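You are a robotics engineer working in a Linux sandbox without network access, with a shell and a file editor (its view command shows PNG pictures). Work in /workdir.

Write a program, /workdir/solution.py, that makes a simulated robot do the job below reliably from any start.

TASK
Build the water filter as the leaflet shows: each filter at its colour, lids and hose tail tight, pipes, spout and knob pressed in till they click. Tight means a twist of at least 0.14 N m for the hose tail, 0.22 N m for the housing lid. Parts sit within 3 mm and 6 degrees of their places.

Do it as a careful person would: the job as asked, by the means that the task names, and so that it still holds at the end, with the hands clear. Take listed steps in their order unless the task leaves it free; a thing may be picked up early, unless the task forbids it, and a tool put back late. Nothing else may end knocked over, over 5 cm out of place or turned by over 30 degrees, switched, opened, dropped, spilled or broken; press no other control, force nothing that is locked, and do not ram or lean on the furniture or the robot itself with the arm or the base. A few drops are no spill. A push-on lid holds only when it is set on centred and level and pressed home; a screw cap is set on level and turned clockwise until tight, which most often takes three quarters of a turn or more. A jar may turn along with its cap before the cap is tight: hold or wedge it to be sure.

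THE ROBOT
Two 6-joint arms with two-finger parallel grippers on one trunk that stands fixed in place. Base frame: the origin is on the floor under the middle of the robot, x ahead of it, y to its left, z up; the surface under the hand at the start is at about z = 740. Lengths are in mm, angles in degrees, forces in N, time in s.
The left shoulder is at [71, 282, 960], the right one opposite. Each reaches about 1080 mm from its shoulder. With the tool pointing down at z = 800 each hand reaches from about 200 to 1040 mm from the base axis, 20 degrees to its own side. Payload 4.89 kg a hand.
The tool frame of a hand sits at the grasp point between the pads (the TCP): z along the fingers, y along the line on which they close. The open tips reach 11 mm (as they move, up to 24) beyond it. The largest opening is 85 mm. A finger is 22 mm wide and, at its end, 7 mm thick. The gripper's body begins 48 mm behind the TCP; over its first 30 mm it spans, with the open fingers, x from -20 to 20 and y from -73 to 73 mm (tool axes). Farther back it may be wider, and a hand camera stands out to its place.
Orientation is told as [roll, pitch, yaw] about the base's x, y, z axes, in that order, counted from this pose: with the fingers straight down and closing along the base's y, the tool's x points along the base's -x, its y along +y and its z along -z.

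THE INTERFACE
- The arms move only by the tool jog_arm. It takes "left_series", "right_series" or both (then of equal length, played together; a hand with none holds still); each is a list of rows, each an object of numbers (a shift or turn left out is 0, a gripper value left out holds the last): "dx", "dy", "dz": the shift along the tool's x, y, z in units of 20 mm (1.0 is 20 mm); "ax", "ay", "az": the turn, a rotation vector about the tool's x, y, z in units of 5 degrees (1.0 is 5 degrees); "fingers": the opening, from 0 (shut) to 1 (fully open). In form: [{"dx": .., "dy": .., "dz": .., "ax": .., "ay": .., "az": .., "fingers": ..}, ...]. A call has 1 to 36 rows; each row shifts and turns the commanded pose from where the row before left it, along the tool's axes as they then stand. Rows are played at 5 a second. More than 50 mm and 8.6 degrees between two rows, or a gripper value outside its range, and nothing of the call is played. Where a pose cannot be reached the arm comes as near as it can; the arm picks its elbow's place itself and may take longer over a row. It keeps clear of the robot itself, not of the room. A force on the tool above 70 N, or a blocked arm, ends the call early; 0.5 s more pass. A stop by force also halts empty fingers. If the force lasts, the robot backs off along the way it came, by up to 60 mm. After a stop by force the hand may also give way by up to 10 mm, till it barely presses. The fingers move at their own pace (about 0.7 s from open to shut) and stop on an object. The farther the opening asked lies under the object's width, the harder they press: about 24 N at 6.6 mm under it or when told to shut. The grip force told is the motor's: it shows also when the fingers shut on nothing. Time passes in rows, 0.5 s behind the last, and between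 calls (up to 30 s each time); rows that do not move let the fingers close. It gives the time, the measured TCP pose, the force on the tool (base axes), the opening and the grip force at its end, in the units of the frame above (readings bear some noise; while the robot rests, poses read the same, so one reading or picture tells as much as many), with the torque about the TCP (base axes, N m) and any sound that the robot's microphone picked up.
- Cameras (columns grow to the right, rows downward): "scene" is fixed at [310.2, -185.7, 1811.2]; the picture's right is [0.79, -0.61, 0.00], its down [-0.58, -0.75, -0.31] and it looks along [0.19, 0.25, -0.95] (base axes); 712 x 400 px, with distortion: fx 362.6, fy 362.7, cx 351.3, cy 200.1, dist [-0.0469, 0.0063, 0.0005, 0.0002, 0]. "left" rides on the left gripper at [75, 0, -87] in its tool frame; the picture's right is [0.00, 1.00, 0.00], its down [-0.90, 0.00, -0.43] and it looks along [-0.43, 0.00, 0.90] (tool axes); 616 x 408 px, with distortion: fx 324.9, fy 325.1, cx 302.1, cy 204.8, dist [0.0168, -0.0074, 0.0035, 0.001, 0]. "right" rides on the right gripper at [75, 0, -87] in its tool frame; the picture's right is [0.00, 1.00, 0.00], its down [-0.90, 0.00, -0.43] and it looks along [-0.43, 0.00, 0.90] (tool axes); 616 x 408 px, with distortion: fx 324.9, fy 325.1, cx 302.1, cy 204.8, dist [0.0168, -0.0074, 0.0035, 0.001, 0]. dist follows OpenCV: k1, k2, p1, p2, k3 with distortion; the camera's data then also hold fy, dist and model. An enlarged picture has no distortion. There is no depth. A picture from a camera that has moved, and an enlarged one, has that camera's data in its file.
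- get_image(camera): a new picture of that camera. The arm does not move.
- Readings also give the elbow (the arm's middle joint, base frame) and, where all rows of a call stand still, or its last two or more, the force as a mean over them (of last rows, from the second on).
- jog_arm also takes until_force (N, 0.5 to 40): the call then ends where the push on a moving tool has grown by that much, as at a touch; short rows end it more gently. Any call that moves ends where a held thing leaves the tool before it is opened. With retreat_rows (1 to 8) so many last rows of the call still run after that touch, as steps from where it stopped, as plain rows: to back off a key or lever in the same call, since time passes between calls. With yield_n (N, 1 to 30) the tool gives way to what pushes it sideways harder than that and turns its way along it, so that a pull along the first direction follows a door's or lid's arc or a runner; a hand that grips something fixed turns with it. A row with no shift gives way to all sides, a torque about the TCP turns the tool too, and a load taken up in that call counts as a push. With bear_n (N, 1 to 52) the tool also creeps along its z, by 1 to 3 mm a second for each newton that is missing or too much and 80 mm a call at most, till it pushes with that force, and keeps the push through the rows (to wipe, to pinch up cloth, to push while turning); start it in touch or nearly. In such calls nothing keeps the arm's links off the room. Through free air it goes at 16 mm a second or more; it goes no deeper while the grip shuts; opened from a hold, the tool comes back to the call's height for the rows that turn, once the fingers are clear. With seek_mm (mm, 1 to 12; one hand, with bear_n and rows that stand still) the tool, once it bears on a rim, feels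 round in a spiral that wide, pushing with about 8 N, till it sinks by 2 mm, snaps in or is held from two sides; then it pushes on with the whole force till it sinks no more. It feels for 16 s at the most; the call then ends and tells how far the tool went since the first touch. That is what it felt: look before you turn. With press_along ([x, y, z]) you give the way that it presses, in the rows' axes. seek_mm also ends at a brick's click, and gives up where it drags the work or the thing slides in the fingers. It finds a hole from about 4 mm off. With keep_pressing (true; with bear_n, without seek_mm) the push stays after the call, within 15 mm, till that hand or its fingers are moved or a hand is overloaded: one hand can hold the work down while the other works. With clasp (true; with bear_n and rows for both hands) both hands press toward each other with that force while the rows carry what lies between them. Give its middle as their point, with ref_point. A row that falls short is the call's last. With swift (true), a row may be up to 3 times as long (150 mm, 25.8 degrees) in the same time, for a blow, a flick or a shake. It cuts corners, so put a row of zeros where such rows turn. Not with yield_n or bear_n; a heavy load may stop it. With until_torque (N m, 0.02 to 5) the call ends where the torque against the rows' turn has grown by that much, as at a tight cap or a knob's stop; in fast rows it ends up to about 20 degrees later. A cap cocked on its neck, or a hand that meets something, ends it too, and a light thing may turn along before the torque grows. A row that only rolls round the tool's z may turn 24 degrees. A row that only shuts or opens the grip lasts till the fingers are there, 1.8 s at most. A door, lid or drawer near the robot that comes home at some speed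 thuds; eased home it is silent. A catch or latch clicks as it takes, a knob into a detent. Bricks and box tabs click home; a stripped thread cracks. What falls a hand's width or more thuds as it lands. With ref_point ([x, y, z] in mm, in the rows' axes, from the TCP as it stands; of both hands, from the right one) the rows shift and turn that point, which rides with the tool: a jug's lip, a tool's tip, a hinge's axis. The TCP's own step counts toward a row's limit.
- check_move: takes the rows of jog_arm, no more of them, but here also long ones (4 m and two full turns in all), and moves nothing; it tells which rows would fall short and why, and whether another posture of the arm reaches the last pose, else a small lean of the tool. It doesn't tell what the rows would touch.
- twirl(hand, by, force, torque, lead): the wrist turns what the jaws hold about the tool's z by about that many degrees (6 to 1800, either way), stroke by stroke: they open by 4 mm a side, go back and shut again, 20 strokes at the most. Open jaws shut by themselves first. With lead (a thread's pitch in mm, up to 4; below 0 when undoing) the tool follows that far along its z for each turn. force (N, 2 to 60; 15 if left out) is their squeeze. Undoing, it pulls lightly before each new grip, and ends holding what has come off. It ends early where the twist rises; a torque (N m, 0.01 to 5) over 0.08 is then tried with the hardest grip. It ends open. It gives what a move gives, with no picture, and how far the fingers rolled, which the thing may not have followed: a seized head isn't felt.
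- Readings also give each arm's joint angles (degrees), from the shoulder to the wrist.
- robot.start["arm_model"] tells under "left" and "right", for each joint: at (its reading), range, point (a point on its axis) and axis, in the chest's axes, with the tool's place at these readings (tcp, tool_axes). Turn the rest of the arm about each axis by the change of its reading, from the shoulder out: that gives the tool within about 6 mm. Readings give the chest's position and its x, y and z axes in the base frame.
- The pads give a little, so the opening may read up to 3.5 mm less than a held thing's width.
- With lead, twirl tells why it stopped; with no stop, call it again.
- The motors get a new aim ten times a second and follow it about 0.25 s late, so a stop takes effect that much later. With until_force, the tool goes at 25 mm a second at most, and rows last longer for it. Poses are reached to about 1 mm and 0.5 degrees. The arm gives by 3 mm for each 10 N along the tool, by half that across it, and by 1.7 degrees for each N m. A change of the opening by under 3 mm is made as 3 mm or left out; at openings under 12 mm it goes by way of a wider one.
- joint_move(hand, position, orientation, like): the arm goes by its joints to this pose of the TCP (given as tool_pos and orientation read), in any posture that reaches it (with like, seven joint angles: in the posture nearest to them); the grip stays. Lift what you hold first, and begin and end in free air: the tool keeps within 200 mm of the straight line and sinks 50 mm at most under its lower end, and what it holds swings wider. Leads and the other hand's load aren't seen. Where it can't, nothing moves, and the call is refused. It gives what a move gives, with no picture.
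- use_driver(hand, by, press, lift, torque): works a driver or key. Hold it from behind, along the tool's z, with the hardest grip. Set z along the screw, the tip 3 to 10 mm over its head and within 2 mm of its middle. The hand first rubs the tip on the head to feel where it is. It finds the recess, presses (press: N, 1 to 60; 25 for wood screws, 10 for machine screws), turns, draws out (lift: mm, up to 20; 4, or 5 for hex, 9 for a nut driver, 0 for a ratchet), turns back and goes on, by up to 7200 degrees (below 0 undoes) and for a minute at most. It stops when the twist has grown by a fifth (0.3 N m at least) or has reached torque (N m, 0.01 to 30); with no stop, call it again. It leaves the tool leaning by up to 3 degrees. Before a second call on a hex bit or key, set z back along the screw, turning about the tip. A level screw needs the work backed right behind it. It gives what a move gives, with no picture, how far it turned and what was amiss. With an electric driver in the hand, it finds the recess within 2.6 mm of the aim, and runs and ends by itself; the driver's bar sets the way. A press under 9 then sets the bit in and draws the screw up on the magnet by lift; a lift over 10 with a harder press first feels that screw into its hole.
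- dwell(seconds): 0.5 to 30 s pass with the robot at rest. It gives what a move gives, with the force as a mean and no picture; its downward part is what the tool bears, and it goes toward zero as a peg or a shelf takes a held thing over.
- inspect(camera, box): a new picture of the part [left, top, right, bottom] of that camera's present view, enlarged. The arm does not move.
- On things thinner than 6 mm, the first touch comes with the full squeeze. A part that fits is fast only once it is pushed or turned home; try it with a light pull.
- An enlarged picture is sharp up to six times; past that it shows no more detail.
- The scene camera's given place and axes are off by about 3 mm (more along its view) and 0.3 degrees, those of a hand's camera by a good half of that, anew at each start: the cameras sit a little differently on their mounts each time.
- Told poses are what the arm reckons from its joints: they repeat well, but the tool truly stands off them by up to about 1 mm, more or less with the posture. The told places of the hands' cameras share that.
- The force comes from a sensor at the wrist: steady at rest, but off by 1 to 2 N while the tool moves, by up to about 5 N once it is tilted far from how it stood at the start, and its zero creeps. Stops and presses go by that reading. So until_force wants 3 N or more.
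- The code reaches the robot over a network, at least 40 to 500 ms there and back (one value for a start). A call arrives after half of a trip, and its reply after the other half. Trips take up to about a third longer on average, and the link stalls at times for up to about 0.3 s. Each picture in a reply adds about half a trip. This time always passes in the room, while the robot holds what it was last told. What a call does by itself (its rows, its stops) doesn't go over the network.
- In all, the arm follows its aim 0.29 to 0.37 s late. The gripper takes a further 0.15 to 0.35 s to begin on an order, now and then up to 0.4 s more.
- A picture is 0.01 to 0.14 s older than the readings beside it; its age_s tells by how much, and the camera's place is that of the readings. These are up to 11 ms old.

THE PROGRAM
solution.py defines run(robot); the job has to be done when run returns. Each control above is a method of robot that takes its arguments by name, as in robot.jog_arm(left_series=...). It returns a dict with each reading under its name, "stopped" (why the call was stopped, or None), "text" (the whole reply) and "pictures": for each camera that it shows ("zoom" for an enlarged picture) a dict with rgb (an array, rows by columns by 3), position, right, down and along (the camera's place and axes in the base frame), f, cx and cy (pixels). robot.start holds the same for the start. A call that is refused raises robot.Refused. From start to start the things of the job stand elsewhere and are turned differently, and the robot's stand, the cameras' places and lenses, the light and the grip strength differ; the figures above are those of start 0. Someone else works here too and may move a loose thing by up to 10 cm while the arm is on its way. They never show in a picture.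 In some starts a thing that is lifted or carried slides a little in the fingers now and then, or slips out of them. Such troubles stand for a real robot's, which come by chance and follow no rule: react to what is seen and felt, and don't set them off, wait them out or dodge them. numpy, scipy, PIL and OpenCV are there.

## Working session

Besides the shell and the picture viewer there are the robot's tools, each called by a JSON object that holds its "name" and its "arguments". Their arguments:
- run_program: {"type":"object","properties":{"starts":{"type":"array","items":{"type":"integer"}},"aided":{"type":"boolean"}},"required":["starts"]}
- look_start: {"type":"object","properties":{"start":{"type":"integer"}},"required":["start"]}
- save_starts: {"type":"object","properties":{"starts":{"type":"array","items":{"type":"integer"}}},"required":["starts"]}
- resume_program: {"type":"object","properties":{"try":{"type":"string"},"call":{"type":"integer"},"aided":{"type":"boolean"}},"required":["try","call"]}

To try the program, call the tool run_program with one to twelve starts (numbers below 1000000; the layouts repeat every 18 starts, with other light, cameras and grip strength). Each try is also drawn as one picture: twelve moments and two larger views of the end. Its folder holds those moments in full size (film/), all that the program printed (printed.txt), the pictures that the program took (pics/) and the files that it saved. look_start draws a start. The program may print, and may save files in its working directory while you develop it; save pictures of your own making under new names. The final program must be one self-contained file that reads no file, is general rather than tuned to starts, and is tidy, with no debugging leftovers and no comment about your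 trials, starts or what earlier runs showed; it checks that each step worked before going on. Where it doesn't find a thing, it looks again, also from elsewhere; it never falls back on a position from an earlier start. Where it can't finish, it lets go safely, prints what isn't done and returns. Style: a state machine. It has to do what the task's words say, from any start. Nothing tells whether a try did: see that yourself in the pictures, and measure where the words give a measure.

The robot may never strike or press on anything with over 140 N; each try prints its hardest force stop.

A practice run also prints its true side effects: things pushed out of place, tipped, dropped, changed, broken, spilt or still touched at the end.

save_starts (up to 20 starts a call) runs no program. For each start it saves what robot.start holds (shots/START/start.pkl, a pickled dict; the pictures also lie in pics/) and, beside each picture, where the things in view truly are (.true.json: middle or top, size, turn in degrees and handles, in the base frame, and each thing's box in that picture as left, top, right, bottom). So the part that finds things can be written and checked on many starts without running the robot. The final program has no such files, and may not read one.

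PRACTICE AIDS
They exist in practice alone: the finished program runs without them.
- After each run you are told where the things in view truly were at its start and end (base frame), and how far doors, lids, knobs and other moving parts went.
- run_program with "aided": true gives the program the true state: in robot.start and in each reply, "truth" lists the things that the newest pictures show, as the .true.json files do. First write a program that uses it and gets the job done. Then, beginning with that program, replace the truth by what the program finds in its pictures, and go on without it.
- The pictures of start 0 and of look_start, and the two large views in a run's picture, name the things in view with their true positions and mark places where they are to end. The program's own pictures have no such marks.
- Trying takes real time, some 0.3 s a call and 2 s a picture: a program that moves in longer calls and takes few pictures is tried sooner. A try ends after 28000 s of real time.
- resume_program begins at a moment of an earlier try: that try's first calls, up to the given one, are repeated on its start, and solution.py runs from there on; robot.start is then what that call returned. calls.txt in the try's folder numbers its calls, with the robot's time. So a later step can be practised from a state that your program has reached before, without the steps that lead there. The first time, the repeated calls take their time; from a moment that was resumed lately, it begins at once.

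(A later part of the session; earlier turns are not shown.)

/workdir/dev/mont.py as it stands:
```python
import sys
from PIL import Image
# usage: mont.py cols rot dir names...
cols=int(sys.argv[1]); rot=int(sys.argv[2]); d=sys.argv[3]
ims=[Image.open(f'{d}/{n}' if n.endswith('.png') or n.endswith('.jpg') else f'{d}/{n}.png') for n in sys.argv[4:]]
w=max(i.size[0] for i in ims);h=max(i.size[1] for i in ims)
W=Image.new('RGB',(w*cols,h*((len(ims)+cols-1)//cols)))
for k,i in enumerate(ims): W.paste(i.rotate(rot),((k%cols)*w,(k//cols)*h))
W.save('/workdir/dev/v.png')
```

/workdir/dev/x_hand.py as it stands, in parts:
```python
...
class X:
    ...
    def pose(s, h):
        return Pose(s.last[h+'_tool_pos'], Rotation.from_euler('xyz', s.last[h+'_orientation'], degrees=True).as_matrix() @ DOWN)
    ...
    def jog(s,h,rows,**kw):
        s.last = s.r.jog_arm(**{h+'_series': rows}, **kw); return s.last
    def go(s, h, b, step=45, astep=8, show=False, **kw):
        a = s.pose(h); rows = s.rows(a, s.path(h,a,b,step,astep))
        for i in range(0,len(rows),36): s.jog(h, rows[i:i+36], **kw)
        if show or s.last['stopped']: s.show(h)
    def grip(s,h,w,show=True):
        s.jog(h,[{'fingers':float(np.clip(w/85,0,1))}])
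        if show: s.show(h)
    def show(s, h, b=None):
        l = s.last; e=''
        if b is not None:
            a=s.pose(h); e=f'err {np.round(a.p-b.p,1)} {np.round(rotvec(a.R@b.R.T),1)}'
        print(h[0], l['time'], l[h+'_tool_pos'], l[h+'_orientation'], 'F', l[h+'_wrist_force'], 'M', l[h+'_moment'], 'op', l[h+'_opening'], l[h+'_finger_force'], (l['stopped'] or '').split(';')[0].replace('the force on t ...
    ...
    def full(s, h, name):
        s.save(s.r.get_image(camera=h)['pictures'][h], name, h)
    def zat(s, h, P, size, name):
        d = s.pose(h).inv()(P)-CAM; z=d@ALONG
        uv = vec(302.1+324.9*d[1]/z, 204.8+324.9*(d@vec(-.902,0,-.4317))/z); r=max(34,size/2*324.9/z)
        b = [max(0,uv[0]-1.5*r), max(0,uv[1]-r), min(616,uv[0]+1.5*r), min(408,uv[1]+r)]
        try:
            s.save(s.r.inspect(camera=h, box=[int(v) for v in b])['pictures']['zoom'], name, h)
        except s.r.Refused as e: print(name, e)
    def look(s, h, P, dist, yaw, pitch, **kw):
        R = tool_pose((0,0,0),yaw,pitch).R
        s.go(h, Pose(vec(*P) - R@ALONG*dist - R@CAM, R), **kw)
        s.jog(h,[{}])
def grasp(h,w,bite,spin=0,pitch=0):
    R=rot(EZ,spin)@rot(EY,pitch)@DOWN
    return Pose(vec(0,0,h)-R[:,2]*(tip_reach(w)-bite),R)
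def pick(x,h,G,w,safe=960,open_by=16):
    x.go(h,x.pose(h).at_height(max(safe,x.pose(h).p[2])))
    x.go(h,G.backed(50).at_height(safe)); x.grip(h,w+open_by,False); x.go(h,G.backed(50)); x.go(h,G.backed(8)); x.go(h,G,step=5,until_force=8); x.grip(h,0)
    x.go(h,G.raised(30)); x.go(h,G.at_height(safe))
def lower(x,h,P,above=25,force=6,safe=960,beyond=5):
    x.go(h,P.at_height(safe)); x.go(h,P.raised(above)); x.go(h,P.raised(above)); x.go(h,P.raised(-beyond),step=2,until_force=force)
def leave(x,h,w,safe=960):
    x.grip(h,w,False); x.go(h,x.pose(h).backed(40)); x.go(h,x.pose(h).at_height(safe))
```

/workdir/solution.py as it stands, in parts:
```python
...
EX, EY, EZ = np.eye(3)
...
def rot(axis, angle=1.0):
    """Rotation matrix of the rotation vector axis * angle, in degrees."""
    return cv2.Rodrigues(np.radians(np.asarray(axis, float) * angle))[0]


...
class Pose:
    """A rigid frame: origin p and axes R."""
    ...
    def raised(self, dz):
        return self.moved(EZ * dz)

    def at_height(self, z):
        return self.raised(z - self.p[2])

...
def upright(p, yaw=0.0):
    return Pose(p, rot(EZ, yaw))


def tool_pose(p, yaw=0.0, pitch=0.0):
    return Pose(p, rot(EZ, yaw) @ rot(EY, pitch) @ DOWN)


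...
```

```bash
cd /workdir; cat dev/base.py; cat dev/m6.py | head -30; cat runs/009_start0/printed.txt | cut -c1-220; ls runs/009_start0 start0 start0/pics
```

```text
import numpy as np, cv2, pickle
from scipy.spatial.transform import Rotation as Rot
R0 = np.diag([-1.0, 1.0, -1.0])
def ori2R(o): return Rot.from_euler('xyz', o, degrees=True).as_matrix() @ R0
def R2ori(R): return Rot.from_matrix(R @ R0.T).as_euler('xyz', degrees=True)
class X:
    def __init__(s, robot):
        s.r = robot; s.last = robot.start; s.n=0
    def pose(s, h): return np.array(s.last[h+'_tool_pos'], float), ori2R(s.last[h+'_orientation'])
    def rows(s, h, p, R, step=45, astep=8, fingers=None, frm=None):
        p0, R0_ = frm or s.pose(h)
        p = np.array(p, float)
        rv = Rot.from_matrix(R0_.T @ R).as_rotvec()
        n = max(1, int(np.ceil(max(np.linalg.norm(p-p0)/step, np.degrees(np.linalg.norm(rv))/astep))))
        out = []; Rc = R0_
        for i in range(n):
            d = Rc.T @ ((p-p0)/n)/20; a = np.degrees(rv/n)/5
            row = dict(dx=d[0], dy=d[1], dz=d[2], ax=a[0], ay=a[1], az=a[2])
            row = {k: float(v) for k, v in row.items()}
            if fingers is not None: row['fingers'] = fingers
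            out.append(row); Rc = Rc @ Rot.from_rotvec(rv/n).as_matrix()
        return out
    def go(s, h, p, o, step=45, astep=8, fingers=None, **kw):
        R = ori2R(o) if np.ndim(o) == 1 else o
        rows = s.rows(h, p, R, step, astep, fingers)
        for i in range(0, len(rows), 36):
            s.last = s.r.jog_arm(**{h+'_series': rows[i:i+36]}, **kw)
        s.show(h)
        return s.last
    def show(s, h):
        l = s.last
        print(h, l['time'], l[h+'_tool_pos'], l[h+'_orientation'], 'F', l[h+'_wrist_force'], 'M', l[h+'_moment'], 'op', l[h+'_opening'], l[h+'_finger_force'], l['stopped'], l.get('sound'))
    def save(s, pic, name):
        cv2.imwrite(name+'.png', pic['rgb'][:, :, ::-1]); pickle.dump(pic, open(name+'.pkl', 'wb'))
    def img(s, cam, name=None):
        r = s.r.get_image(camera=cam); p = r['pictures'][cam]
        if name: s.save(p, name)
        return p
    def zoom(s, cam, box, name=None):
        r = s.r.inspect(camera=cam, box=[int(b) for b in box]); p = r['pictures']['zoom']
        if name: s.save(p, name)
        return p
CAM = np.array([75.,0,-87.]); ALONG=np.array([-0.4317,0,0.902])
def proj(p, P):
    d = np.array(P, float) - p['position']
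    z = d @ p['along']
    return np.array([p['cx'] + p['f']*(d @ p['right'])/z, p['cy'] + p['f']*(d @ p['down'])/z]), z
def zat(x, cam, P, size, name):
    p,R = x.pose(cam)
    pic=dict(position=p+R@CAM, along=R@ALONG, right=R[:,1], down=R@np.array([-.902,0,-.4317]), f=324.9,cx=302.1,cy=204.8)
    uv, z = proj(pic, P); r = size/2*pic['f']/z
    r = max(r, 34)
    b = [uv[0]-1.5*r, uv[1]-r, uv[0]+1.5*r, uv[1]+r]
    b = [max(0,b[0]), max(0,b[1]), min(616,b[2]), min(408,b[3])]
    try:
        q = x.zoom(cam, b); q['tool']=(p,R); x.save(q,name); return q
    except Exception as e: print(name, e)
def look(x, h, P, dist, yaw, pitch, **kw):
    R = ori2R([0,pitch,yaw])
    p = np.array(P,float) - R@ALONG*dist - R@CAM
    x.go(h,p,R,**kw)
    x.last = x.r.jog_arm(**{h+'_series':[{}]})
def full(x,h,name):
    q=x.img(h); q['tool']=x.pose(h); x.save(q,name)
exec(open('/workdir/dev/lib.py').read())
d='/workdir/runs/007_start0/'
M={}
for h in ('left','right'):
    M[h],q=find_mount([load(d+f'B{h[0]}{k}') for k in range(7)]); print(h,(MOUNT.inv()*M[h]).p.round(2),q)
def V(n,dd=d):
    p=load(dd+n); return View(p,Pose(*p['tool']),M[p['hand']])
def rings(v,pose,L,im=None):
    if im is None: im=v.rgb*1.4
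    for r,z,*c in L: dots(im,v.project(pose(circle(r,z,90,c or (0,0)))))
    return im
def cfit(names,c,L,cue=None,fixz=False):
    # fit centre + each ring's r,z
    vs=[V(n) for n in names]; x=np.zeros(2+2*len(L)); 
    class R:
        def __init__(s,r,z): s.cue=cue; s.p=circle(r,z,90); s.t=np.cross(EZ,circle(1,0,90)); s.o=circle(1,0,90)
        def edges(s,e): return np.stack([s.p,s.t,s.o])
    for reach in (1.5,1,.6,.4):
        ms=[[find_edges(v,Pose(vec(*c)+(x[0],x[1],0)),[R(r+x[2+2*i],z+x[3+2*i])],reach) for i,(r,z) in enumerate(L)] for v in vs]
        def err(y):
            o=[]
            for v,mm in zip(vs,ms):
                for i,m in enumerate(mm):
                    p=m[0].copy(); p[:,:2]*=(L[i][0]+y[2+2*i])/np.linalg.norm(p[:,:2],axis=1,keepdims=True); p[:,2]=L[i][1]+y[3+2*i]
                    o.append(((v.project(p+vec(*c)+(y[0],y[1],0))-m[1])*m[2]).sum(1)/v.scale(vec(*c)))
            return np.concatenate(o)
        x=solve(err,x,np.array([2,2]+[2,0 if fixz else 2]*len(L),float),np.concatenate([trust(m[3]) for mm in ms for m in mm]),reach/3)
    L2=[(round(r+x[2+2*i],2),round(z+x[3+2*i],2)) for i,(r,z) in enumerate(L)]
    print(names,(vec(*c)[:2]+x[:2]).round(2),[(float(a),float(b)) for a,b in L2]); return Pose(vec(*c)+(x[0],x[1],0)),L2
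if __name__=='__main__':
knob
l 12.6 [519.0, 9.0, 777.5] [-0.1, 0.0, 0.0] F [-0.3, 0.1, 0.3] M [-0.01, -0.05, 0.02] op 29.5 23.6   
l 24.2 [598.6, 161.9, 803.3] [0.0, -0.1, 0.0] F [-0.2, -0.1, 1.7] M [-0.03, -0.02, 0.03] op 29.5 23.6 stopped in row 10 (left hand): TOUCH {'stopped in row 10 (left hand)': "the force on the tool changed by as much as wa
l 26.1 [598.9, 161.8, 803.2] [0.0, -0.2, 0.0] F [-1.8, 0.3, 9.7] M [0.04, 0.01, 0.02] op 29.5 24.0   
l 28.1 [599.2, 161.8, 802.8] [-0.1, -0.4, 0.0] F [-1.4, -0.5, 16.3] M [0.0, 0.04, 0.03] op 29.5 24.0   
l 30.1 [599.1, 162.0, 801.6] [-0.2, 0.0, -0.1] F [-2.0, 1.6, 18.0] M [0.04, 0.02, 0.01] op 29.5 24.0  {'heard': 'snap'} 
l 32.0 [599.3, 161.7, 798.9] [-0.2, 0.0, -0.1] F [-1.8, 2.3, 23.9] M [0.04, 0.07, 0.01] op 29.5 23.7   
tail
l 51.1 [521.0, 68.9, 779.6] [-0.2, 44.7, -111.4] F [0.7, 1.7, -0.9] M [-0.11, 0.02, 0.01] op 25.6 24.1   
l 65.7 [636.5, 145.9, 807.4] [0.1, -45.2, 90.1] F [5.0, -0.7, -0.7] M [-0.1, -0.02, 0.04] op 25.6 23.9 stopped in row 3 (left hand): TOUCH {'stopped in row 3 (left hand)': "the force on the tool changed by as much as was
l 81.2 [636.0, 161.7, 815.6] [0.5, 0.0, 59.9] F [0.3, -0.4, 0.5] M [0.04, 0.06, 0.01] op 52.8 0.4 stopped in row 3 (left hand): TOUCH {'stopped in row 3 (left hand)': "the force on the tool changed by as much as was aske
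l 83.0 [635.5, 161.9, 816.0] [-0.1, -0.3, 60.4] F [0.2, 0.0, -0.1] M [0.0, 0.02, 0.02] op 9.7 23.7   
l 92.1 [671.7, 162.2, 817.5] [0.0, -0.2, 60.3] F [-4.1, 2.3, 2.5] M [0.01, -0.01, 0.05] op 9.7 23.2 stopped in row 3 (left hand): TOUCH {'stopped in row 3 (left hand)': "the force on the tool changed by as much as was as
l 99.3 [668.9, 162.7, 817.4] [-0.5, -0.5, 59.9] F [-1.1, 0.6, 2.0] M [0.02, 0.05, 0.02] op 9.7 24.6 stopped in row 4 (left hand): it sank and bears again, or is held from two sides {'the left tool went since the first to
l 103.0 [669.0, 162.6, 816.9] [0.5, -0.3, -60.1] F [-4.3, 2.9, 7.3] M [-0.01, 0.17, 0.06] op 9.7 24.0   
l 115.3 [672.2, 161.1, 816.2] [0.1, 0.0, -59.7] F [-6.7, 0.7, 6.9] M [-0.02, 0.22, 0.04] op 9.9 23.8   
l 127.1 [672.9, 160.3, 812.0] [-0.2, -0.2, -60.0] F [-6.3, -3.5, 9.0] M [0.0, 0.07, 0.07] op 26.0 23.8   
l 138.7 [673.4, 159.0, 807.8] [-0.1, -0.4, -60.1] F [-2.1, -13.1, 8.1] M [-0.2, 0.06, 0.07] op 25.6 23.5   
l 152.7 [671.3, 162.0, 803.2] [0.1, -0.2, -60.1] F [-4.2, -14.5, 8.5] M [-0.21, 0.05, 0.09] op 25.6 24.0   
l 165.0 [672.7, 162.3, 799.0] [0.0, 0.1, -59.7] F [-5.8, -12.1, 6.7] M [-0.26, 0.03, 0.09] op 25.6 24.2   
l 175.9 [672.7, 168.8, 798.4] [0.1, -0.4, 60.4] F [-6.8, 2.3, 10.1] M [0.01, -0.02, 0.03] op 25.6 23.6   
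housing
l 194.0 [661.2, 352.0, 840.9] [-0.1, 0.0, 41.0] F [-0.6, 0.5, 2.5] M [-0.04, -0.04, 0.03] op 55.6 23.7   
l 204.8 [630.5, 105.4, 866.0] [-0.3, 0.2, 0.1] F [-0.4, 0.0, 0.8] M [-0.04, -0.1, 0.03] op 55.6 23.5 stopped in row 6 (left hand): TOUCH {'stopped in row 6 (left hand)': "the force on the tool changed by as much as was a
filter
l 222.8 [597.6, 255.8, 857.0] [0.1, -0.1, 59.6] F [-0.2, -0.5, -0.1] M [0.07, -0.05, 0.02] op 40.5 23.3   
l 236.7 [630.8, 105.3, 888.0] [0.5, 0.0, 0.0] F [-1.0, 3.1, 1.7] M [0.48, 0.01, 0.06] op 40.0 23.1 stopped in row 20 (left hand): TOUCH {'stopped in row 20 (left hand)': "the force on the tool changed by as much as was a
seal
l 251.4 [481.0, 184.9, 950.3] [0.3, -0.1, -0.2] F [0.4, -0.2, 0.3] M [0.04, 0.03, 0.02] op 70.0 0.1   
l 256.4 [481.8, 185.2, 773.8] [-0.1, 0.1, -0.1] F [-0.3, -0.4, -0.4] M [0.07, -0.05, 0.02] op 58.0 0.0   
l 259.2 [481.8, 185.2, 773.7] [-0.1, 0.1, -0.1] F [-0.2, -0.6, -0.1] M [0.1, -0.02, 0.03] op 54.5 0.8   
l 263.6 [481.1, 184.5, 950.2] [0.1, 0.0, -0.1] F [-0.1, -0.3, -0.8] M [0.03, -0.01, 0.01] op 54.0 0.0   
lid
r 299.8 [561.5, -229.9, 774.6] [-0.4, 0.1, 60.0] F [0.3, -0.1, 1.2] M [0.02, 0.05, -0.01] op 57.3 23.8   
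r 312.9 [630.1, 104.7, 887.8] [0.1, -0.2, 60.0] F [0.0, -0.2, 1.8] M [-0.02, 0.02, 0.01] op 57.3 23.9 stopped in row 7 (right hand): TOUCH {'stopped in row 7 (right hand)': "the force on the tool changed by as much as wa
r 314.8 [629.6, 105.2, 884.0] [0.3, -0.2, 60.0] F [-2.9, 0.5, 9.0] M [0.13, 0.22, 0.0] op 57.3 23.8   
r 318.4 [629.6, 105.7, 883.3] [0.1, 0.3, -60.0] F [-1.7, 1.2, 8.5] M [0.07, 0.08, 0.02] op 57.3 23.5   
r 331.1 [630.5, 103.5, 878.7] [-0.1, -0.2, -59.8] F [-3.1, 1.1, 9.3] M [-0.08, 0.18, 0.0] op 58.0 23.2   
r 344.8 [629.8, 104.5, 874.9] [0.1, 0.4, -59.9] F [-2.9, 1.5, 9.2] M [0.09, 0.09, 0.03] op 57.5 23.1   
r 357.3 [629.7, 105.1, 870.7] [0.3, -0.3, -59.8] F [-3.2, 0.7, 9.9] M [-0.02, 0.12, 0.03] op 57.5 23.3   
r 370.4 [631.1, 103.7, 866.6] [-0.4, 0.0, -59.6] F [-3.0, 0.8, 8.9] M [0.05, 0.14, 0.03] op 58.0 23.0   
r 384.5 [630.1, 104.8, 862.7] [0.0, 0.0, -60.2] F [-4.0, -0.3, 8.8] M [-0.02, 0.24, 0.1] op 56.8 21.8   
r 395.3 [630.9, 104.7, 859.1] [0.0, -0.2, 59.7] F [-1.9, 0.8, 3.4] M [0.13, 0.12, -0.02] op 57.5 24.0   
pipe
r 417.5 [658.9, -220.6, 924.2] [-0.1, -1.2, -0.1] F [0.1, -0.7, 1.0] M [0.08, -0.06, 0.01] op 8.0 23.5   
r 432.0 [653.9, 104.2, 944.3] [-0.2, -0.4, 0.3] F [0.0, -0.6, 0.7] M [0.09, -0.01, 0.01] op 7.6 24.0 stopped in row 8 (right hand): TOUCH {'stopped in row 8 (right hand)': "the force on the tool changed by as much as was
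r 434.7 [653.7, 104.6, 944.3] [-0.2, -0.4, 0.3] F [-2.0, -0.7, 10.3] M [0.02, -0.01, -0.01] op 7.6 23.7   
r 436.6 [653.6, 104.7, 944.2] [0.0, -0.5, 0.3] F [-2.1, -0.5, 14.2] M [0.13, 0.01, -0.01] op 7.6 23.9   
r 438.6 [654.1, 105.0, 944.5] [0.0, -0.6, 0.3] F [-3.2, -0.6, 19.2] M [0.08, 0.04, -0.01] op 7.6 23.2   
r 440.5 [654.2, 104.8, 943.3] [0.1, -0.7, 0.3] F [-3.0, -0.5, 22.5] M [0.09, 0.05, 0.0] op 7.6 24.3   
r 442.5 [654.0, 105.0, 936.0] [0.1, -0.7, 0.3] F [-3.1, -0.6, 22.6] M [0.11, 0.04, 0.01] op 7.6 23.6   
runs/009_start0:
a0.pkl
a0.png
a1.pkl
a1.png
a2.pkl
a2.png
a3.pkl
a3.png
calls.txt
film
film.png
l1.pkl
l1.png
p0.pkl
p0.png
p1.pkl
p1.png
pics
printed.txt
s1.pkl
s1.png
s2.pkl
s2.png
s54.pkl
s54.png
s58.pkl
s58.png
solution.py
t1.pkl
t1.png

start0:
pics

start0/pics:
000_left.json
000_left.png
000_right.json
000_right.png
000_scene.json
000_scene.png
```

View /workdir/start0/pics/000_scene.png

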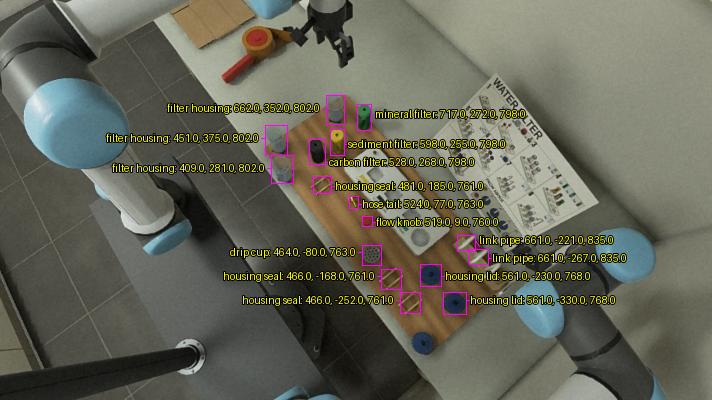

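```bash
cd /workdir; ls runs; ls runs/00[1-4]*/ | head -120 | tr '\n' ' '; python3 dev/mont.py 2 180 runs/009_start0 s58 s54 s1 a1
```

```text
002_start0
003_start0
004_start0
005_start0
006_start0
007_start0
008_start0
009_start0
runs/002_start0/: a0.pkl a0.png a1.pkl a1.png calls.txt film film.png pics printed.txt solution.py z0.pkl z0.png z1.pkl z1.png z2.pkl z2.png z3.pkl z3.png  runs/003_start0/: a1.pkl a1.png a2.pkl a2.png b0.pkl b0.png b1.pkl b1.png c0.pkl c0.png c1.pkl c1.png c2.pkl c2.png c3.pkl c3.png c4.pkl c4.png calls.txt d0.pkl d0.png d1.pkl d1.png e0.pkl e0.png e1.pkl e1.png e2.pkl e2.png f0.pkl f0.png f1.pkl f1.png f2.pkl f2.png film film.png pics printed.txt solution.py z0.pkl z0.png z1.pkl z1.png z2.pkl z2.png z3.pkl z3.png z4.pkl z4.png z5.pkl z5.png  runs/004_start0/: Bl0.pkl Bl0.png Bl1.pkl Bl1.png Bl2.pkl Bl2.png Bl3.pkl Bl3.png Bl4.pkl Bl4.png Bl5.pkl Bl5.png Bl6.pkl Bl6.png Br0.pkl Br0.png Br1.pkl Br1.png Br2.pkl Br2.png Br3.pkl Br3.png Br4.pkl Br4.png Br5.pkl Br5.png Br6.pkl Br6.png C0.pkl C0.png H0.pkl H0.png H2.pkl H2.png H3.pkl H3.png K0.pkl K0.png L0.pkl L0.png P0.pkl P0.png P1.pkl P1.png P2.pkl 
```

View /workdir/dev/v.png

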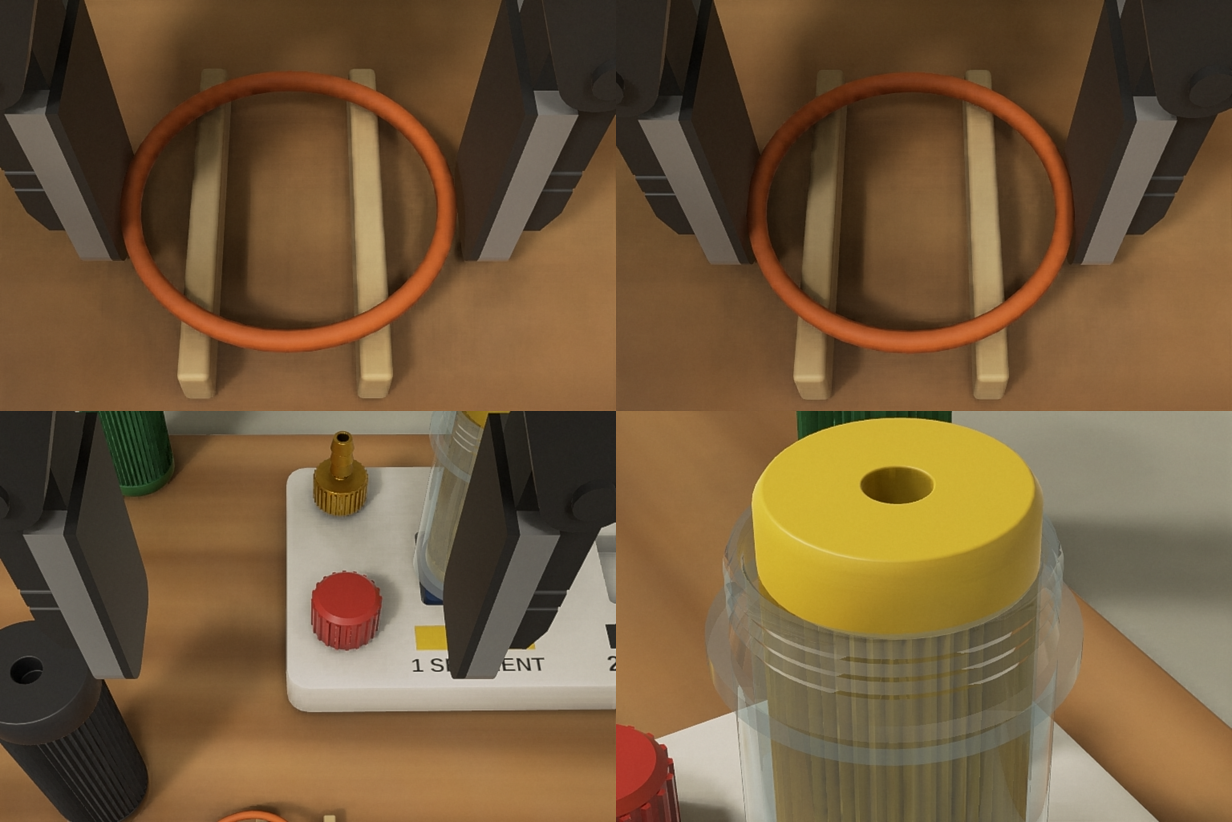

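```bash
cd /workdir; python3 - <<'E'
s=open('dev/e1.py').read()
head=s.split('def screw')[0]
open('dev/x_ops.py','w').write(head)
E
cat > dev/e2.py <<'E'
def run(robot):
    x = X(robot); h='left'
    B=Pose((630.5,19.9,774))
    print('housing'); g=grasp(70,56,0,0)
    pick(x,h,upright((661.7,352.1,751),-139+180)*g,56,safe=1000)
    P=B*Pose((0,85,-14))*g; lower(x,h,P,above=22,safe=1000); leave(x,h,70)
    print('filter'); g=grasp(86,41,0,0)
    pick(x,h,upright((597.5,255.4,751),60)*g,41,safe=1020)
    P=B*Pose((0,85,4))*g; lower(x,h,P,above=40,safe=1020); leave(x,h,55)
    print('seal'); g=Pose((0,-25.3,0))*grasp(-1.75,4,0,0)
    G=Pose((481.3,184.8,760.8))*g
    x.go(h,G.at_height(950)); x.grip(h,14); x.go(h,G.raised(10)); x.zat(h,G.p-EZ*22+EY*25,70,'s0'); x.go(h,G.raised(-4),step=2,until_force=4); x.zat(h,G.p-EZ*22+EY*25,70,'s1')
    x.grip(h,0); x.zat(h,G.p-EZ*22+EY*25,70,'s2')
    x.go(h,G.raised(30),step=10); x.go(h,G.at_height(950),show=True); x.zat(h,x.pose(h).p-EZ*22+EY*25,70,'s3')
    P=B*Pose((0,85,100+2.5))*g; x.go(h,P.raised(30)); x.go(h,P,step=5,until_force=4,show=True); x.zat(h,x.pose(h).p-EZ*28+EY*25,70,'s4')
    x.grip(h,13); x.zat(h,x.pose(h).p-EZ*35+EY*25,70,'s5'); x.go(h,P.raised(40))
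    x.look(h,[630,105,830],260,60,-25); x.zat(h,[630,105,855],60,'s6')
    x.go(h,tool_pose([500,450,1080]))
    h='right'; B=Pose((630.5,19.5,772.7))
    print('lid'); g=grasp(8,58,0,60)
    pick(x,h,Pose((561,-230.5,749.5))*g,58,safe=980)
    P=B*Pose((0,85,78))*g; lower(x,h,P,above=28,safe=980)
    x.jog(h,[{}]*3,bear_n=8); x.show(h)
    x.jog(h,[{}]*3); x.show(h)
    x.jog(h,[{'az':2.0}]*12,bear_n=8,until_torque=.3); x.show(h)
    x.jog(h,[{}]*3); x.show(h)
    for k in range(4):
        x.last=robot.twirl(hand=h,by=360,force=25,torque=0.3,lead=3); x.show(h); print(x.last['text'])
        x.zat(h,[630,105,855],70,f'l{k}')
    leave(x,h,72,safe=980)
    x.look(h,[630,105,830],300,30,-25); x.zat(h,[630,105,855],70,'a2')
    print('pipe'); g=Pose((-23.5,0,0))*grasp(159-12,8,0)
    pick(x,h,Pose((685.4,-220.5,753),rot(EY,-1))*g,8,safe=1100); x.full(h,'p0')
    P=B*Pose((47,85,-16))*g; x.go(h,P.raised(40)); x.full(h,'p1');  x.zat(h,[660,105,830],100,'p2')
E
cat src/*.py dev/x_hand.py dev/x_ops.py dev/e2.py > solution.py
```

```text
(no output)
```

{"name": "run_program", "arguments": {"starts": [0,18,36]}}

```text
start 0: the program ran to its end; ended at 262 s after 97 calls; force stops 0; side effects: filter link0 is still touched; picture: runs/010_start0/film.png
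truly, at the start (base frame, mm): drip cup middle [464.0, -80.0, 763.0], turned 149.0 degrees; filter housing middle [662.0, 352.0, 802.0], turned -139.0 degrees; sediment filter middle [598.0, 255.0, 798.0], turned 144.0 degrees; housing seal middle [481.0, 185.0, 761.0], turned -90.0 degrees; filter housing middle [409.0, 281.0, 802.0], turned -50.0 degrees; carbon filter middle [528.0, 268.0, 798.0], turned -90.0 degrees; housing seal middle [466.0, -168.0, 761.0], turned -90.0 degrees; filter housing middle [451.0, 375.0, 802.0], turned -142.0 degrees; mineral filter middle [717.0, 272.0, 798.0], turned 130.0 degrees; housing seal middle [466.0, -252.0, 761.0], turned -90.0 degrees; hose tail middle [524.0, 77.0, 763.0], turned -111.0 degrees; flow knob middle [519.0, 9.0, 760.0], turned -19.0 degrees; housing lid middle [561.0, -230.0, 768.0], turned -90.0 degrees; link pipe middle [661.0, -221.0, 835.0], turned -90.0 degrees; housing lid middle [561.0, -330.0, 768.0], turned -90.0 degrees; link pipe middle [661.0, -267.0, 835.0], turned -90.0 degrees
truly, at the end (base frame, mm): drip cup middle [464.0, -80.0, 763.0], turned 149.0 degrees; filter housing middle [631.0, 105.0, 812.0], turned -179.0 degrees; sediment filter middle [631.0, 106.0, 826.0], turned 86.0 degrees; filter housing middle [409.0, 281.0, 802.0], turned -50.0 degrees; carbon filter middle [528.0, 268.0, 798.0], turned -90.0 degrees; filter housing middle [451.0, 375.0, 802.0], turned -142.0 degrees; mineral filter middle [717.0, 272.0, 798.0], turned 130.0 degrees; hose tail middle [522.0, 78.0, 763.0], turned 160.0 degrees; flow knob middle [519.0, 9.0, 760.0], turned -19.0 degrees; housing lid middle [631.0, 105.0, 871.0], turned 161.0 degrees; link pipe middle [656.0, 103.0, 878.0],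 turned -90.0 degrees; housing lid middle [561.0, -330.0, 768.0], turned -90.0 degrees; link pipe middle [661.0, -267.0, 835.0], turned -90.0 degrees; housing lid middle [422.0, -353.0, 768.0], turned 162.0 degrees; link pipe middle [661.0, -313.0, 835.0], turned -90.0 degrees; swan spout middle [650.0, -359.0, 849.0], turned -90.0 degrees
er_force: 0.0
right_joint angles: [32.4, 44.2, 0.0, 66.8, 111.2, 89.3, 30.6]
right_elbow: [306.0, -254.8, 1265.0]
chest position: [0.0, 0.2, 960.0]
chest axes: [[1.0, 0.0, 0.0], [0.0, 1.0, 0.0], [0.0, 0.0, 1.0]]
fingers rolled: 307.0
strokes: 4
stopped: the twist at the wrist rose to the torque asked for
r 216.9 [631.4, 104.9, 883.3] [0.5, 0.1, -6.2] F [-0.3, -0.1, 1.0] M [0.0, -0.03, -0.02] op 72.4 0.0 the twist at the wrist rose to the torque asked for {'fingers rolled': 1.0, 'strokes': 2} 
time: 216.9
left_tool_pos: [499.1, 450.0, 1081.0]
left_orientation: [0.1, 0.0, -0.1]
left_wrist_force: [-0.4, -0.2, 0.0]
left_mean force: [-0.39, -0.47, -0.24]
left_moment: [0.04, -0.07, 0.01]
left_opening: 12.7
left_finger_force: 0.0
left_joint angles: [-21.6, -9.3, 0.0, 107.6, 98.4, 90.1, -21.7]
left_elbow: [-2.0, 388.0, 1379.1]
right_tool_pos: [631.4, 104.9, 883.3]
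right_orientation: [0.5, 0.1, -6.2]
right_wrist_force: [-0.3, -0.1, 1.0]
right_mean force: [-0.72, -0.3, 0.75]
right_moment: [0.0, -0.03, -0.02]
right_opening: 72.4
right_finger_force: 0.0
right_joint angles: [32.5, 44.2, 0.0, 66.7, 111.2, 89.5, 38.7]
right_elbow: [306.0, -254.8, 1265.0]
chest position: [0.0, 0.2, 960.0]
chest axes: [[1.0, 0.0, 0.0], [0.0, 1.0, 0.0], [0.0, 0.0, 1.0]]
fingers rolled: 1.0
strokes: 2
stopped: the twist at the wrist rose to the torque asked for
r 231.2 [631.5, 104.9, 883.5] [0.4, 0.0, -11.9] F [0.1, -0.1, 0.5] M [0.01, 0.0, -0.02] op 71.5 0.0 the twist at the wrist rose to the torque asked for {'fingers rolled': 1.0, 'strokes': 2} 
time: 231.2
left_tool_pos: [499.1, 450.0, 1081.0]
left_orientation: [0.1, 0.0, -0.1]
left_wrist_force: [-0.5, -0.3, -0.4]
left_mean force: [-0.36, -0.55, -0.22]
left_moment: [0.05, -0.08, 0.01]
left_opening: 12.7
left_finger_force: 0.1
left_joint angles: [-21.6, -9.3, 0.0, 107.6, 98.4, 90.1, -21.7]
left_elbow: [-2.0, 388.0, 1379.1]
right_tool_pos: [631.5, 104.9, 883.5]
right_orientation: [0.4, 0.0, -11.9]
right_wrist_force: [0.1, -0.1, 0.5]
right_mean force: [-0.22, -0.21, 0.63]
right_moment: [0.01, 0.0, -0.02]
right_opening: 71.5
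right_finger_force: 0.0
right_joint angles: [32.5, 44.2, 0.0, 66.6, 111.0, 89.7, 44.5]
right_elbow: [305.8, -255.1, 1263.9]
chest position: [0.0, 0.2, 960.0]
chest axes: [[1.0, 0.0, 0.0], [0.0, 1.0, 0.0], [0.0, 0.0, 1.0]]
fingers rolled: 1.0
strokes: 2
stopped: the twist at the wrist rose to the torque asked for
pipe
r 253.5 [659.4, -220.9, 923.7] [-0.2, -1.2, -0.3] F [0.4, -0.5, 1.3] M [0.09, 0.06, 0.01] op 8.0 23.7

start 18: the program ran to its end; ended at 242 s after 97 calls; force stops 0; side effects: filter link0 is still touched; picture: runs/010_start18/film.png
truly, at the start (base frame, mm): drip cup middle [464.0, -80.0, 763.0], turned 149.0 degrees; filter housing middle [662.0, 352.0, 802.0], turned -139.0 degrees; sediment filter middle [598.0, 255.0, 798.0], turned 144.0 degrees; housing seal middle [481.0, 185.0, 761.0], turned -90.0 degrees; filter housing middle [409.0, 281.0, 802.0], turned -50.0 degrees; carbon filter middle [528.0, 268.0, 798.0], turned -90.0 degrees; housing seal middle [466.0, -168.0, 761.0], turned -90.0 degrees; filter housing middle [451.0, 375.0, 802.0], turned -142.0 degrees; mineral filter middle [717.0, 272.0, 798.0], turned 130.0 degrees; housing seal middle [466.0, -252.0, 761.0], turned -90.0 degrees; hose tail middle [524.0, 77.0, 763.0], turned -111.0 degrees; flow knob middle [519.0, 9.0, 760.0], turned -19.0 degrees; housing lid middle [561.0, -230.0, 768.0], turned -90.0 degrees; link pipe middle [661.0, -221.0, 835.0], turned -90.0 degrees; housing lid middle [561.0, -330.0, 768.0], turned -90.0 degrees; link pipe middle [661.0, -267.0, 835.0], turned -90.0 degrees
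truly, at the end (base frame, mm): drip cup middle [464.0, -80.0, 763.0], turned 149.0 degrees; filter housing middle [631.0, 105.0, 812.0], turned -179.0 degrees; sediment filter middle [630.0, 104.0, 826.0], turned 85.0 degrees; housing seal middle [631.0, 105.0, 852.0], turned -90.0 degrees; filter housing middle [409.0, 281.0, 802.0], turned -50.0 degrees; carbon filter middle [528.0, 268.0, 798.0], turned -90.0 degrees; housing seal middle [466.0, -168.0, 761.0], turned -90.0 degrees; filter housing middle [451.0, 375.0, 802.0], turned -142.0 degrees; mineral filter middle [717.0, 272.0, 798.0], turned 130.0 degrees; housing seal middle [466.0, -252.0, 761.0], turned -90.0 degrees; hose tail middle [522.0, 77.0, 763.0], turned 160.0 degrees; flow knob middle [519.0, 9.0, 760.0], turned -20.0 degrees; housing lid middle [631.0, 105.0, 871.0], turned -105.0 degrees; link pipe middle [656.0, 103.0, 879.0], turned -90.0 degrees; housing lid middle [561.0, -330.0, 768.0], turned -90.0 degrees; link pipe middle [661.0, -267.0, 835.0], turned -90.0 degrees
er_force: 0.1
right_joint angles: [32.5, 44.0, 0.0, 67.3, 111.9, 89.6, -9.0]
right_elbow: [304.9, -256.1, 1266.2]
chest position: [-0.2, -0.2, 959.9]
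chest axes: [[1.0, 0.0, 0.0], [0.0, 1.0, 0.0], [0.0, 0.0, 1.0]]
fingers rolled: 241.0
strokes: 4
stopped: the twist at the wrist rose to the torque asked for
r 198.8 [630.8, 104.8, 883.2] [0.1, -0.8, 37.4] F [-0.1, 0.0, -0.1] M [0.0, -0.02, -0.01] op 71.2 0.1 the twist at the wrist rose to the torque asked for {'fingers rolled': 1.0, 'strokes': 2} 
time: 198.8
left_tool_pos: [500.7, 449.9, 1081.6]
left_orientation: [0.0, 0.2, -0.1]
left_wrist_force: [-0.3, -0.5, 0.5]
left_mean force: [-0.28, -0.26, 0.57]
left_moment: [0.08, -0.04, 0.0]
left_opening: 12.8
left_finger_force: 0.1
left_joint angles: [-21.5, -8.9, 0.0, 107.1, 98.0, 90.1, -21.5]
left_elbow: [1.0, 389.0, 1379.9]
right_tool_pos: [630.8, 104.8, 883.2]
right_orientation: [0.1, -0.8, 37.4]
right_wrist_force: [-0.1, 0.0, -0.1]
right_mean force: [0.02, -0.02, -0.4]
right_moment: [0.0, -0.02, -0.01]
right_opening: 71.2
right_finger_force: 0.1
right_joint angles: [32.6, 44.0, 0.0, 67.3, 112.0, 89.8, -4.8]
right_elbow: [305.3, -255.0, 1266.0]
chest position: [-0.2, -0.2, 959.9]
chest axes: [[1.0, 0.0, 0.0], [0.0, 1.0, 0.0], [0.0, 0.0, 1.0]]
fingers rolled: 1.0
strokes: 2
stopped: the twist at the wrist rose to the torque asked for
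r 213.0 [631.1, 104.9, 883.5] [0.1, -0.8, 32.5] F [0.1, -0.3, -0.1] M [0.04, 0.01, -0.01] op 72.0 0.0 the twist at the wrist rose to the torque asked for {'fingers rolled': 1.0, 'strokes': 2} 
time: 213.0
left_tool_pos: [500.7, 449.8, 1081.6]
left_orientation: [0.0, 0.2, -0.1]
left_wrist_force: [0.0, 0.0, 0.7]
left_mean force: [-0.24, -0.15, 0.48]
left_moment: [0.0, 0.02, 0.0]
left_opening: 12.8
left_finger_force: 0.0
left_joint angles: [-21.5, -8.9, 0.0, 107.1, 98.0, 90.0, -21.6]
left_elbow: [1.0, 389.0, 1379.9]
right_tool_pos: [631.1, 104.9, 883.5]
right_orientation: [0.1, -0.8, 32.5]
right_wrist_force: [0.1, -0.3, -0.1]
right_mean force: [0.16, -0.16, -0.21]
right_moment: [0.04, 0.01, -0.01]
right_opening: 72.0
right_finger_force: 0.0
right_joint angles: [32.6, 44.0, 0.0, 67.2, 112.0, 89.9, 0.1]
right_elbow: [305.3, -255.0, 1266.0]
chest position: [-0.2, -0.2, 959.9]
chest axes: [[1.0, 0.0, 0.0], [0.0, 1.0, 0.0], [0.0, 0.0, 1.0]]
fingers rolled: 1.0
strokes: 2
stopped: the twist at the wrist rose to the torque asked for
pipe
r 234.0 [659.0, -220.3, 923.7] [-0.3, -1.1, -0.4] F [0.2, 0.0, 0.1] M [0.01, 0.02, -0.01] op 8.0 38.9

start 36: the program ran to its end; ended at 213 s after 97 calls; force stops 0; side effects: filter link0 is still touched; picture: runs/010_start36/film.png
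truly, at the start (base frame, mm): drip cup middle [464.0, -80.0, 763.0], turned 149.0 degrees; filter housing middle [662.0, 352.0, 802.0], turned -139.0 degrees; sediment filter middle [598.0, 255.0, 798.0], turned 144.0 degrees; housing seal middle [481.0, 185.0, 761.0], turned -90.0 degrees; filter housing middle [409.0, 281.0, 802.0], turned -50.0 degrees; carbon filter middle [528.0, 268.0, 798.0], turned -90.0 degrees; housing seal middle [466.0, -168.0, 761.0], turned -90.0 degrees; filter housing middle [451.0, 375.0, 802.0], turned -142.0 degrees; mineral filter middle [717.0, 272.0, 798.0], turned 130.0 degrees; housing seal middle [466.0, -252.0, 761.0], turned -90.0 degrees; hose tail middle [524.0, 77.0, 763.0], turned -111.0 degrees; flow knob middle [519.0, 9.0, 760.0], turned -19.0 degrees; housing lid middle [561.0, -230.0, 768.0], turned -90.0 degrees; link pipe middle [661.0, -221.0, 835.0], turned -90.0 degrees; housing lid middle [561.0, -330.0, 768.0], turned -90.0 degrees; link pipe middle [661.0, -267.0, 835.0], turned -90.0 degrees
truly, at the end (base frame, mm): drip cup middle [464.0, -80.0, 763.0], turned 149.0 degrees; filter housing middle [632.0, 105.0, 812.0], turned -179.0 degrees; sediment filter middle [631.0, 105.0, 826.0], turned 84.0 degrees; housing seal middle [632.0, 105.0, 852.0], turned -100.0 degrees; filter housing middle [409.0, 281.0, 802.0], turned -50.0 degrees; carbon filter middle [528.0, 268.0, 798.0], turned -90.0 degrees; housing seal middle [466.0, -168.0, 761.0], turned -90.0 degrees; filter housing middle [451.0, 375.0, 802.0], turned -142.0 degrees; mineral filter middle [717.0, 272.0, 798.0], turned 130.0 degrees; hose tail middle [522.0, 77.0, 763.0], turned 160.0 degrees; flow knob middle [519.0, 9.0, 760.0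], turned -20.0 degrees; housing lid middle [632.0, 105.0, 871.0], turned -105.0 degrees; link pipe middle [655.0, 105.0, 881.0], turned -90.0 degrees; link pipe middle [661.0, -313.0, 835.0], turned -90.0 degrees; swan spout middle [650.0, -359.0, 849.0], turned -90.0 degrees; filter base middle [631.0, 10.0, 768.0], turned -91.0 degrees
.0
right_joint angles: [32.5, 45.1, 0.0, 64.6, 108.9, 89.6, -7.8]
right_elbow: [309.9, -252.0, 1260.2]
chest position: [0.0, -0.1, 960.0]
chest axes: [[1.0, 0.0, 0.0], [0.0, 1.0, 0.0], [0.0, 0.0, 1.0]]
fingers rolled: 242.0
strokes: 4
stopped: the twist at the wrist rose to the torque asked for
r 178.0 [632.8, 106.3, 884.1] [0.4, 0.7, 36.4] F [-0.5, 0.1, -0.1] M [-0.02, -0.05, -0.01] op 71.6 0.0 the twist at the wrist rose to the torque asked for {'fingers rolled': 1.0, 'strokes': 2} 
time: 178.0
left_tool_pos: [499.9, 450.5, 1081.4]
left_orientation: [0.3, -0.2, 0.2]
left_wrist_force: [-0.6, -1.1, -0.6]
left_mean force: [-0.39, -1.14, -0.59]
left_moment: [0.17, -0.09, 0.01]
left_opening: 12.8
left_finger_force: 0.1
left_joint angles: [-21.5, -9.3, 0.0, 107.6, 98.5, 90.2, -21.3]
left_elbow: [-1.1, 388.2, 1378.9]
right_tool_pos: [632.8, 106.3, 884.1]
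right_orientation: [0.4, 0.7, 36.4]
right_wrist_force: [-0.5, 0.1, -0.1]
right_mean force: [-0.45, 0.03, -0.24]
right_moment: [-0.02, -0.05, -0.01]
right_opening: 71.6
right_finger_force: 0.0
right_joint angles: [32.5, 44.9, 0.0, 65.0, 109.2, 89.7, -3.8]
right_elbow: [309.2, -253.1, 1261.2]
chest position: [0.0, -0.1, 960.0]
chest axes: [[1.0, 0.0, 0.0], [0.0, 1.0, 0.0], [0.0, 0.0, 1.0]]
fingers rolled: 1.0
strokes: 2
stopped: the twist at the wrist rose to the torque asked for
r 191.2 [633.1, 105.8, 884.3] [0.3, 0.5, 32.8] F [-0.5, 0.1, -0.1] M [-0.03, -0.06, 0.0] op 72.0 0.2 the twist at the wrist rose to the torque asked for {'fingers rolled': 1.0, 'strokes': 2} 
time: 191.2
left_tool_pos: [499.9, 450.5, 1081.4]
left_orientation: [0.3, -0.2, 0.2]
left_wrist_force: [-0.4, -1.2, -0.4]
left_mean force: [-0.36, -1.15, -0.54]
left_moment: [0.18, -0.05, 0.0]
left_opening: 12.8
left_finger_force: 0.1
left_joint angles: [-21.5, -9.3, 0.0, 107.6, 98.5, 90.2, -21.3]
left_elbow: [-1.1, 388.2, 1378.9]
right_tool_pos: [633.1, 105.8, 884.3]
right_orientation: [0.3, 0.5, 32.8]
right_wrist_force: [-0.5, 0.1, -0.1]
right_mean force: [-0.3, 0.24, -0.08]
right_moment: [-0.03, -0.06, 0.0]
right_opening: 72.0
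right_finger_force: 0.2
right_joint angles: [32.5, 44.9, 0.0, 65.1, 109.4, 89.7, -0.3]
right_elbow: [309.2, -253.1, 1261.2]
chest position: [0.0, -0.1, 960.0]
chest axes: [[1.0, 0.0, 0.0], [0.0, 1.0, 0.0], [0.0, 0.0, 1.0]]
fingers rolled: 1.0
strokes: 2
stopped: the twist at the wrist rose to the torque asked for
pipe
r 207.8 [658.4, -220.0, 923.9] [0.0, -1.0, -0.4] F [-0.4, 0.0, 0.3] M [-0.02, -0.07, -0.01] op 8.0 36.9
```

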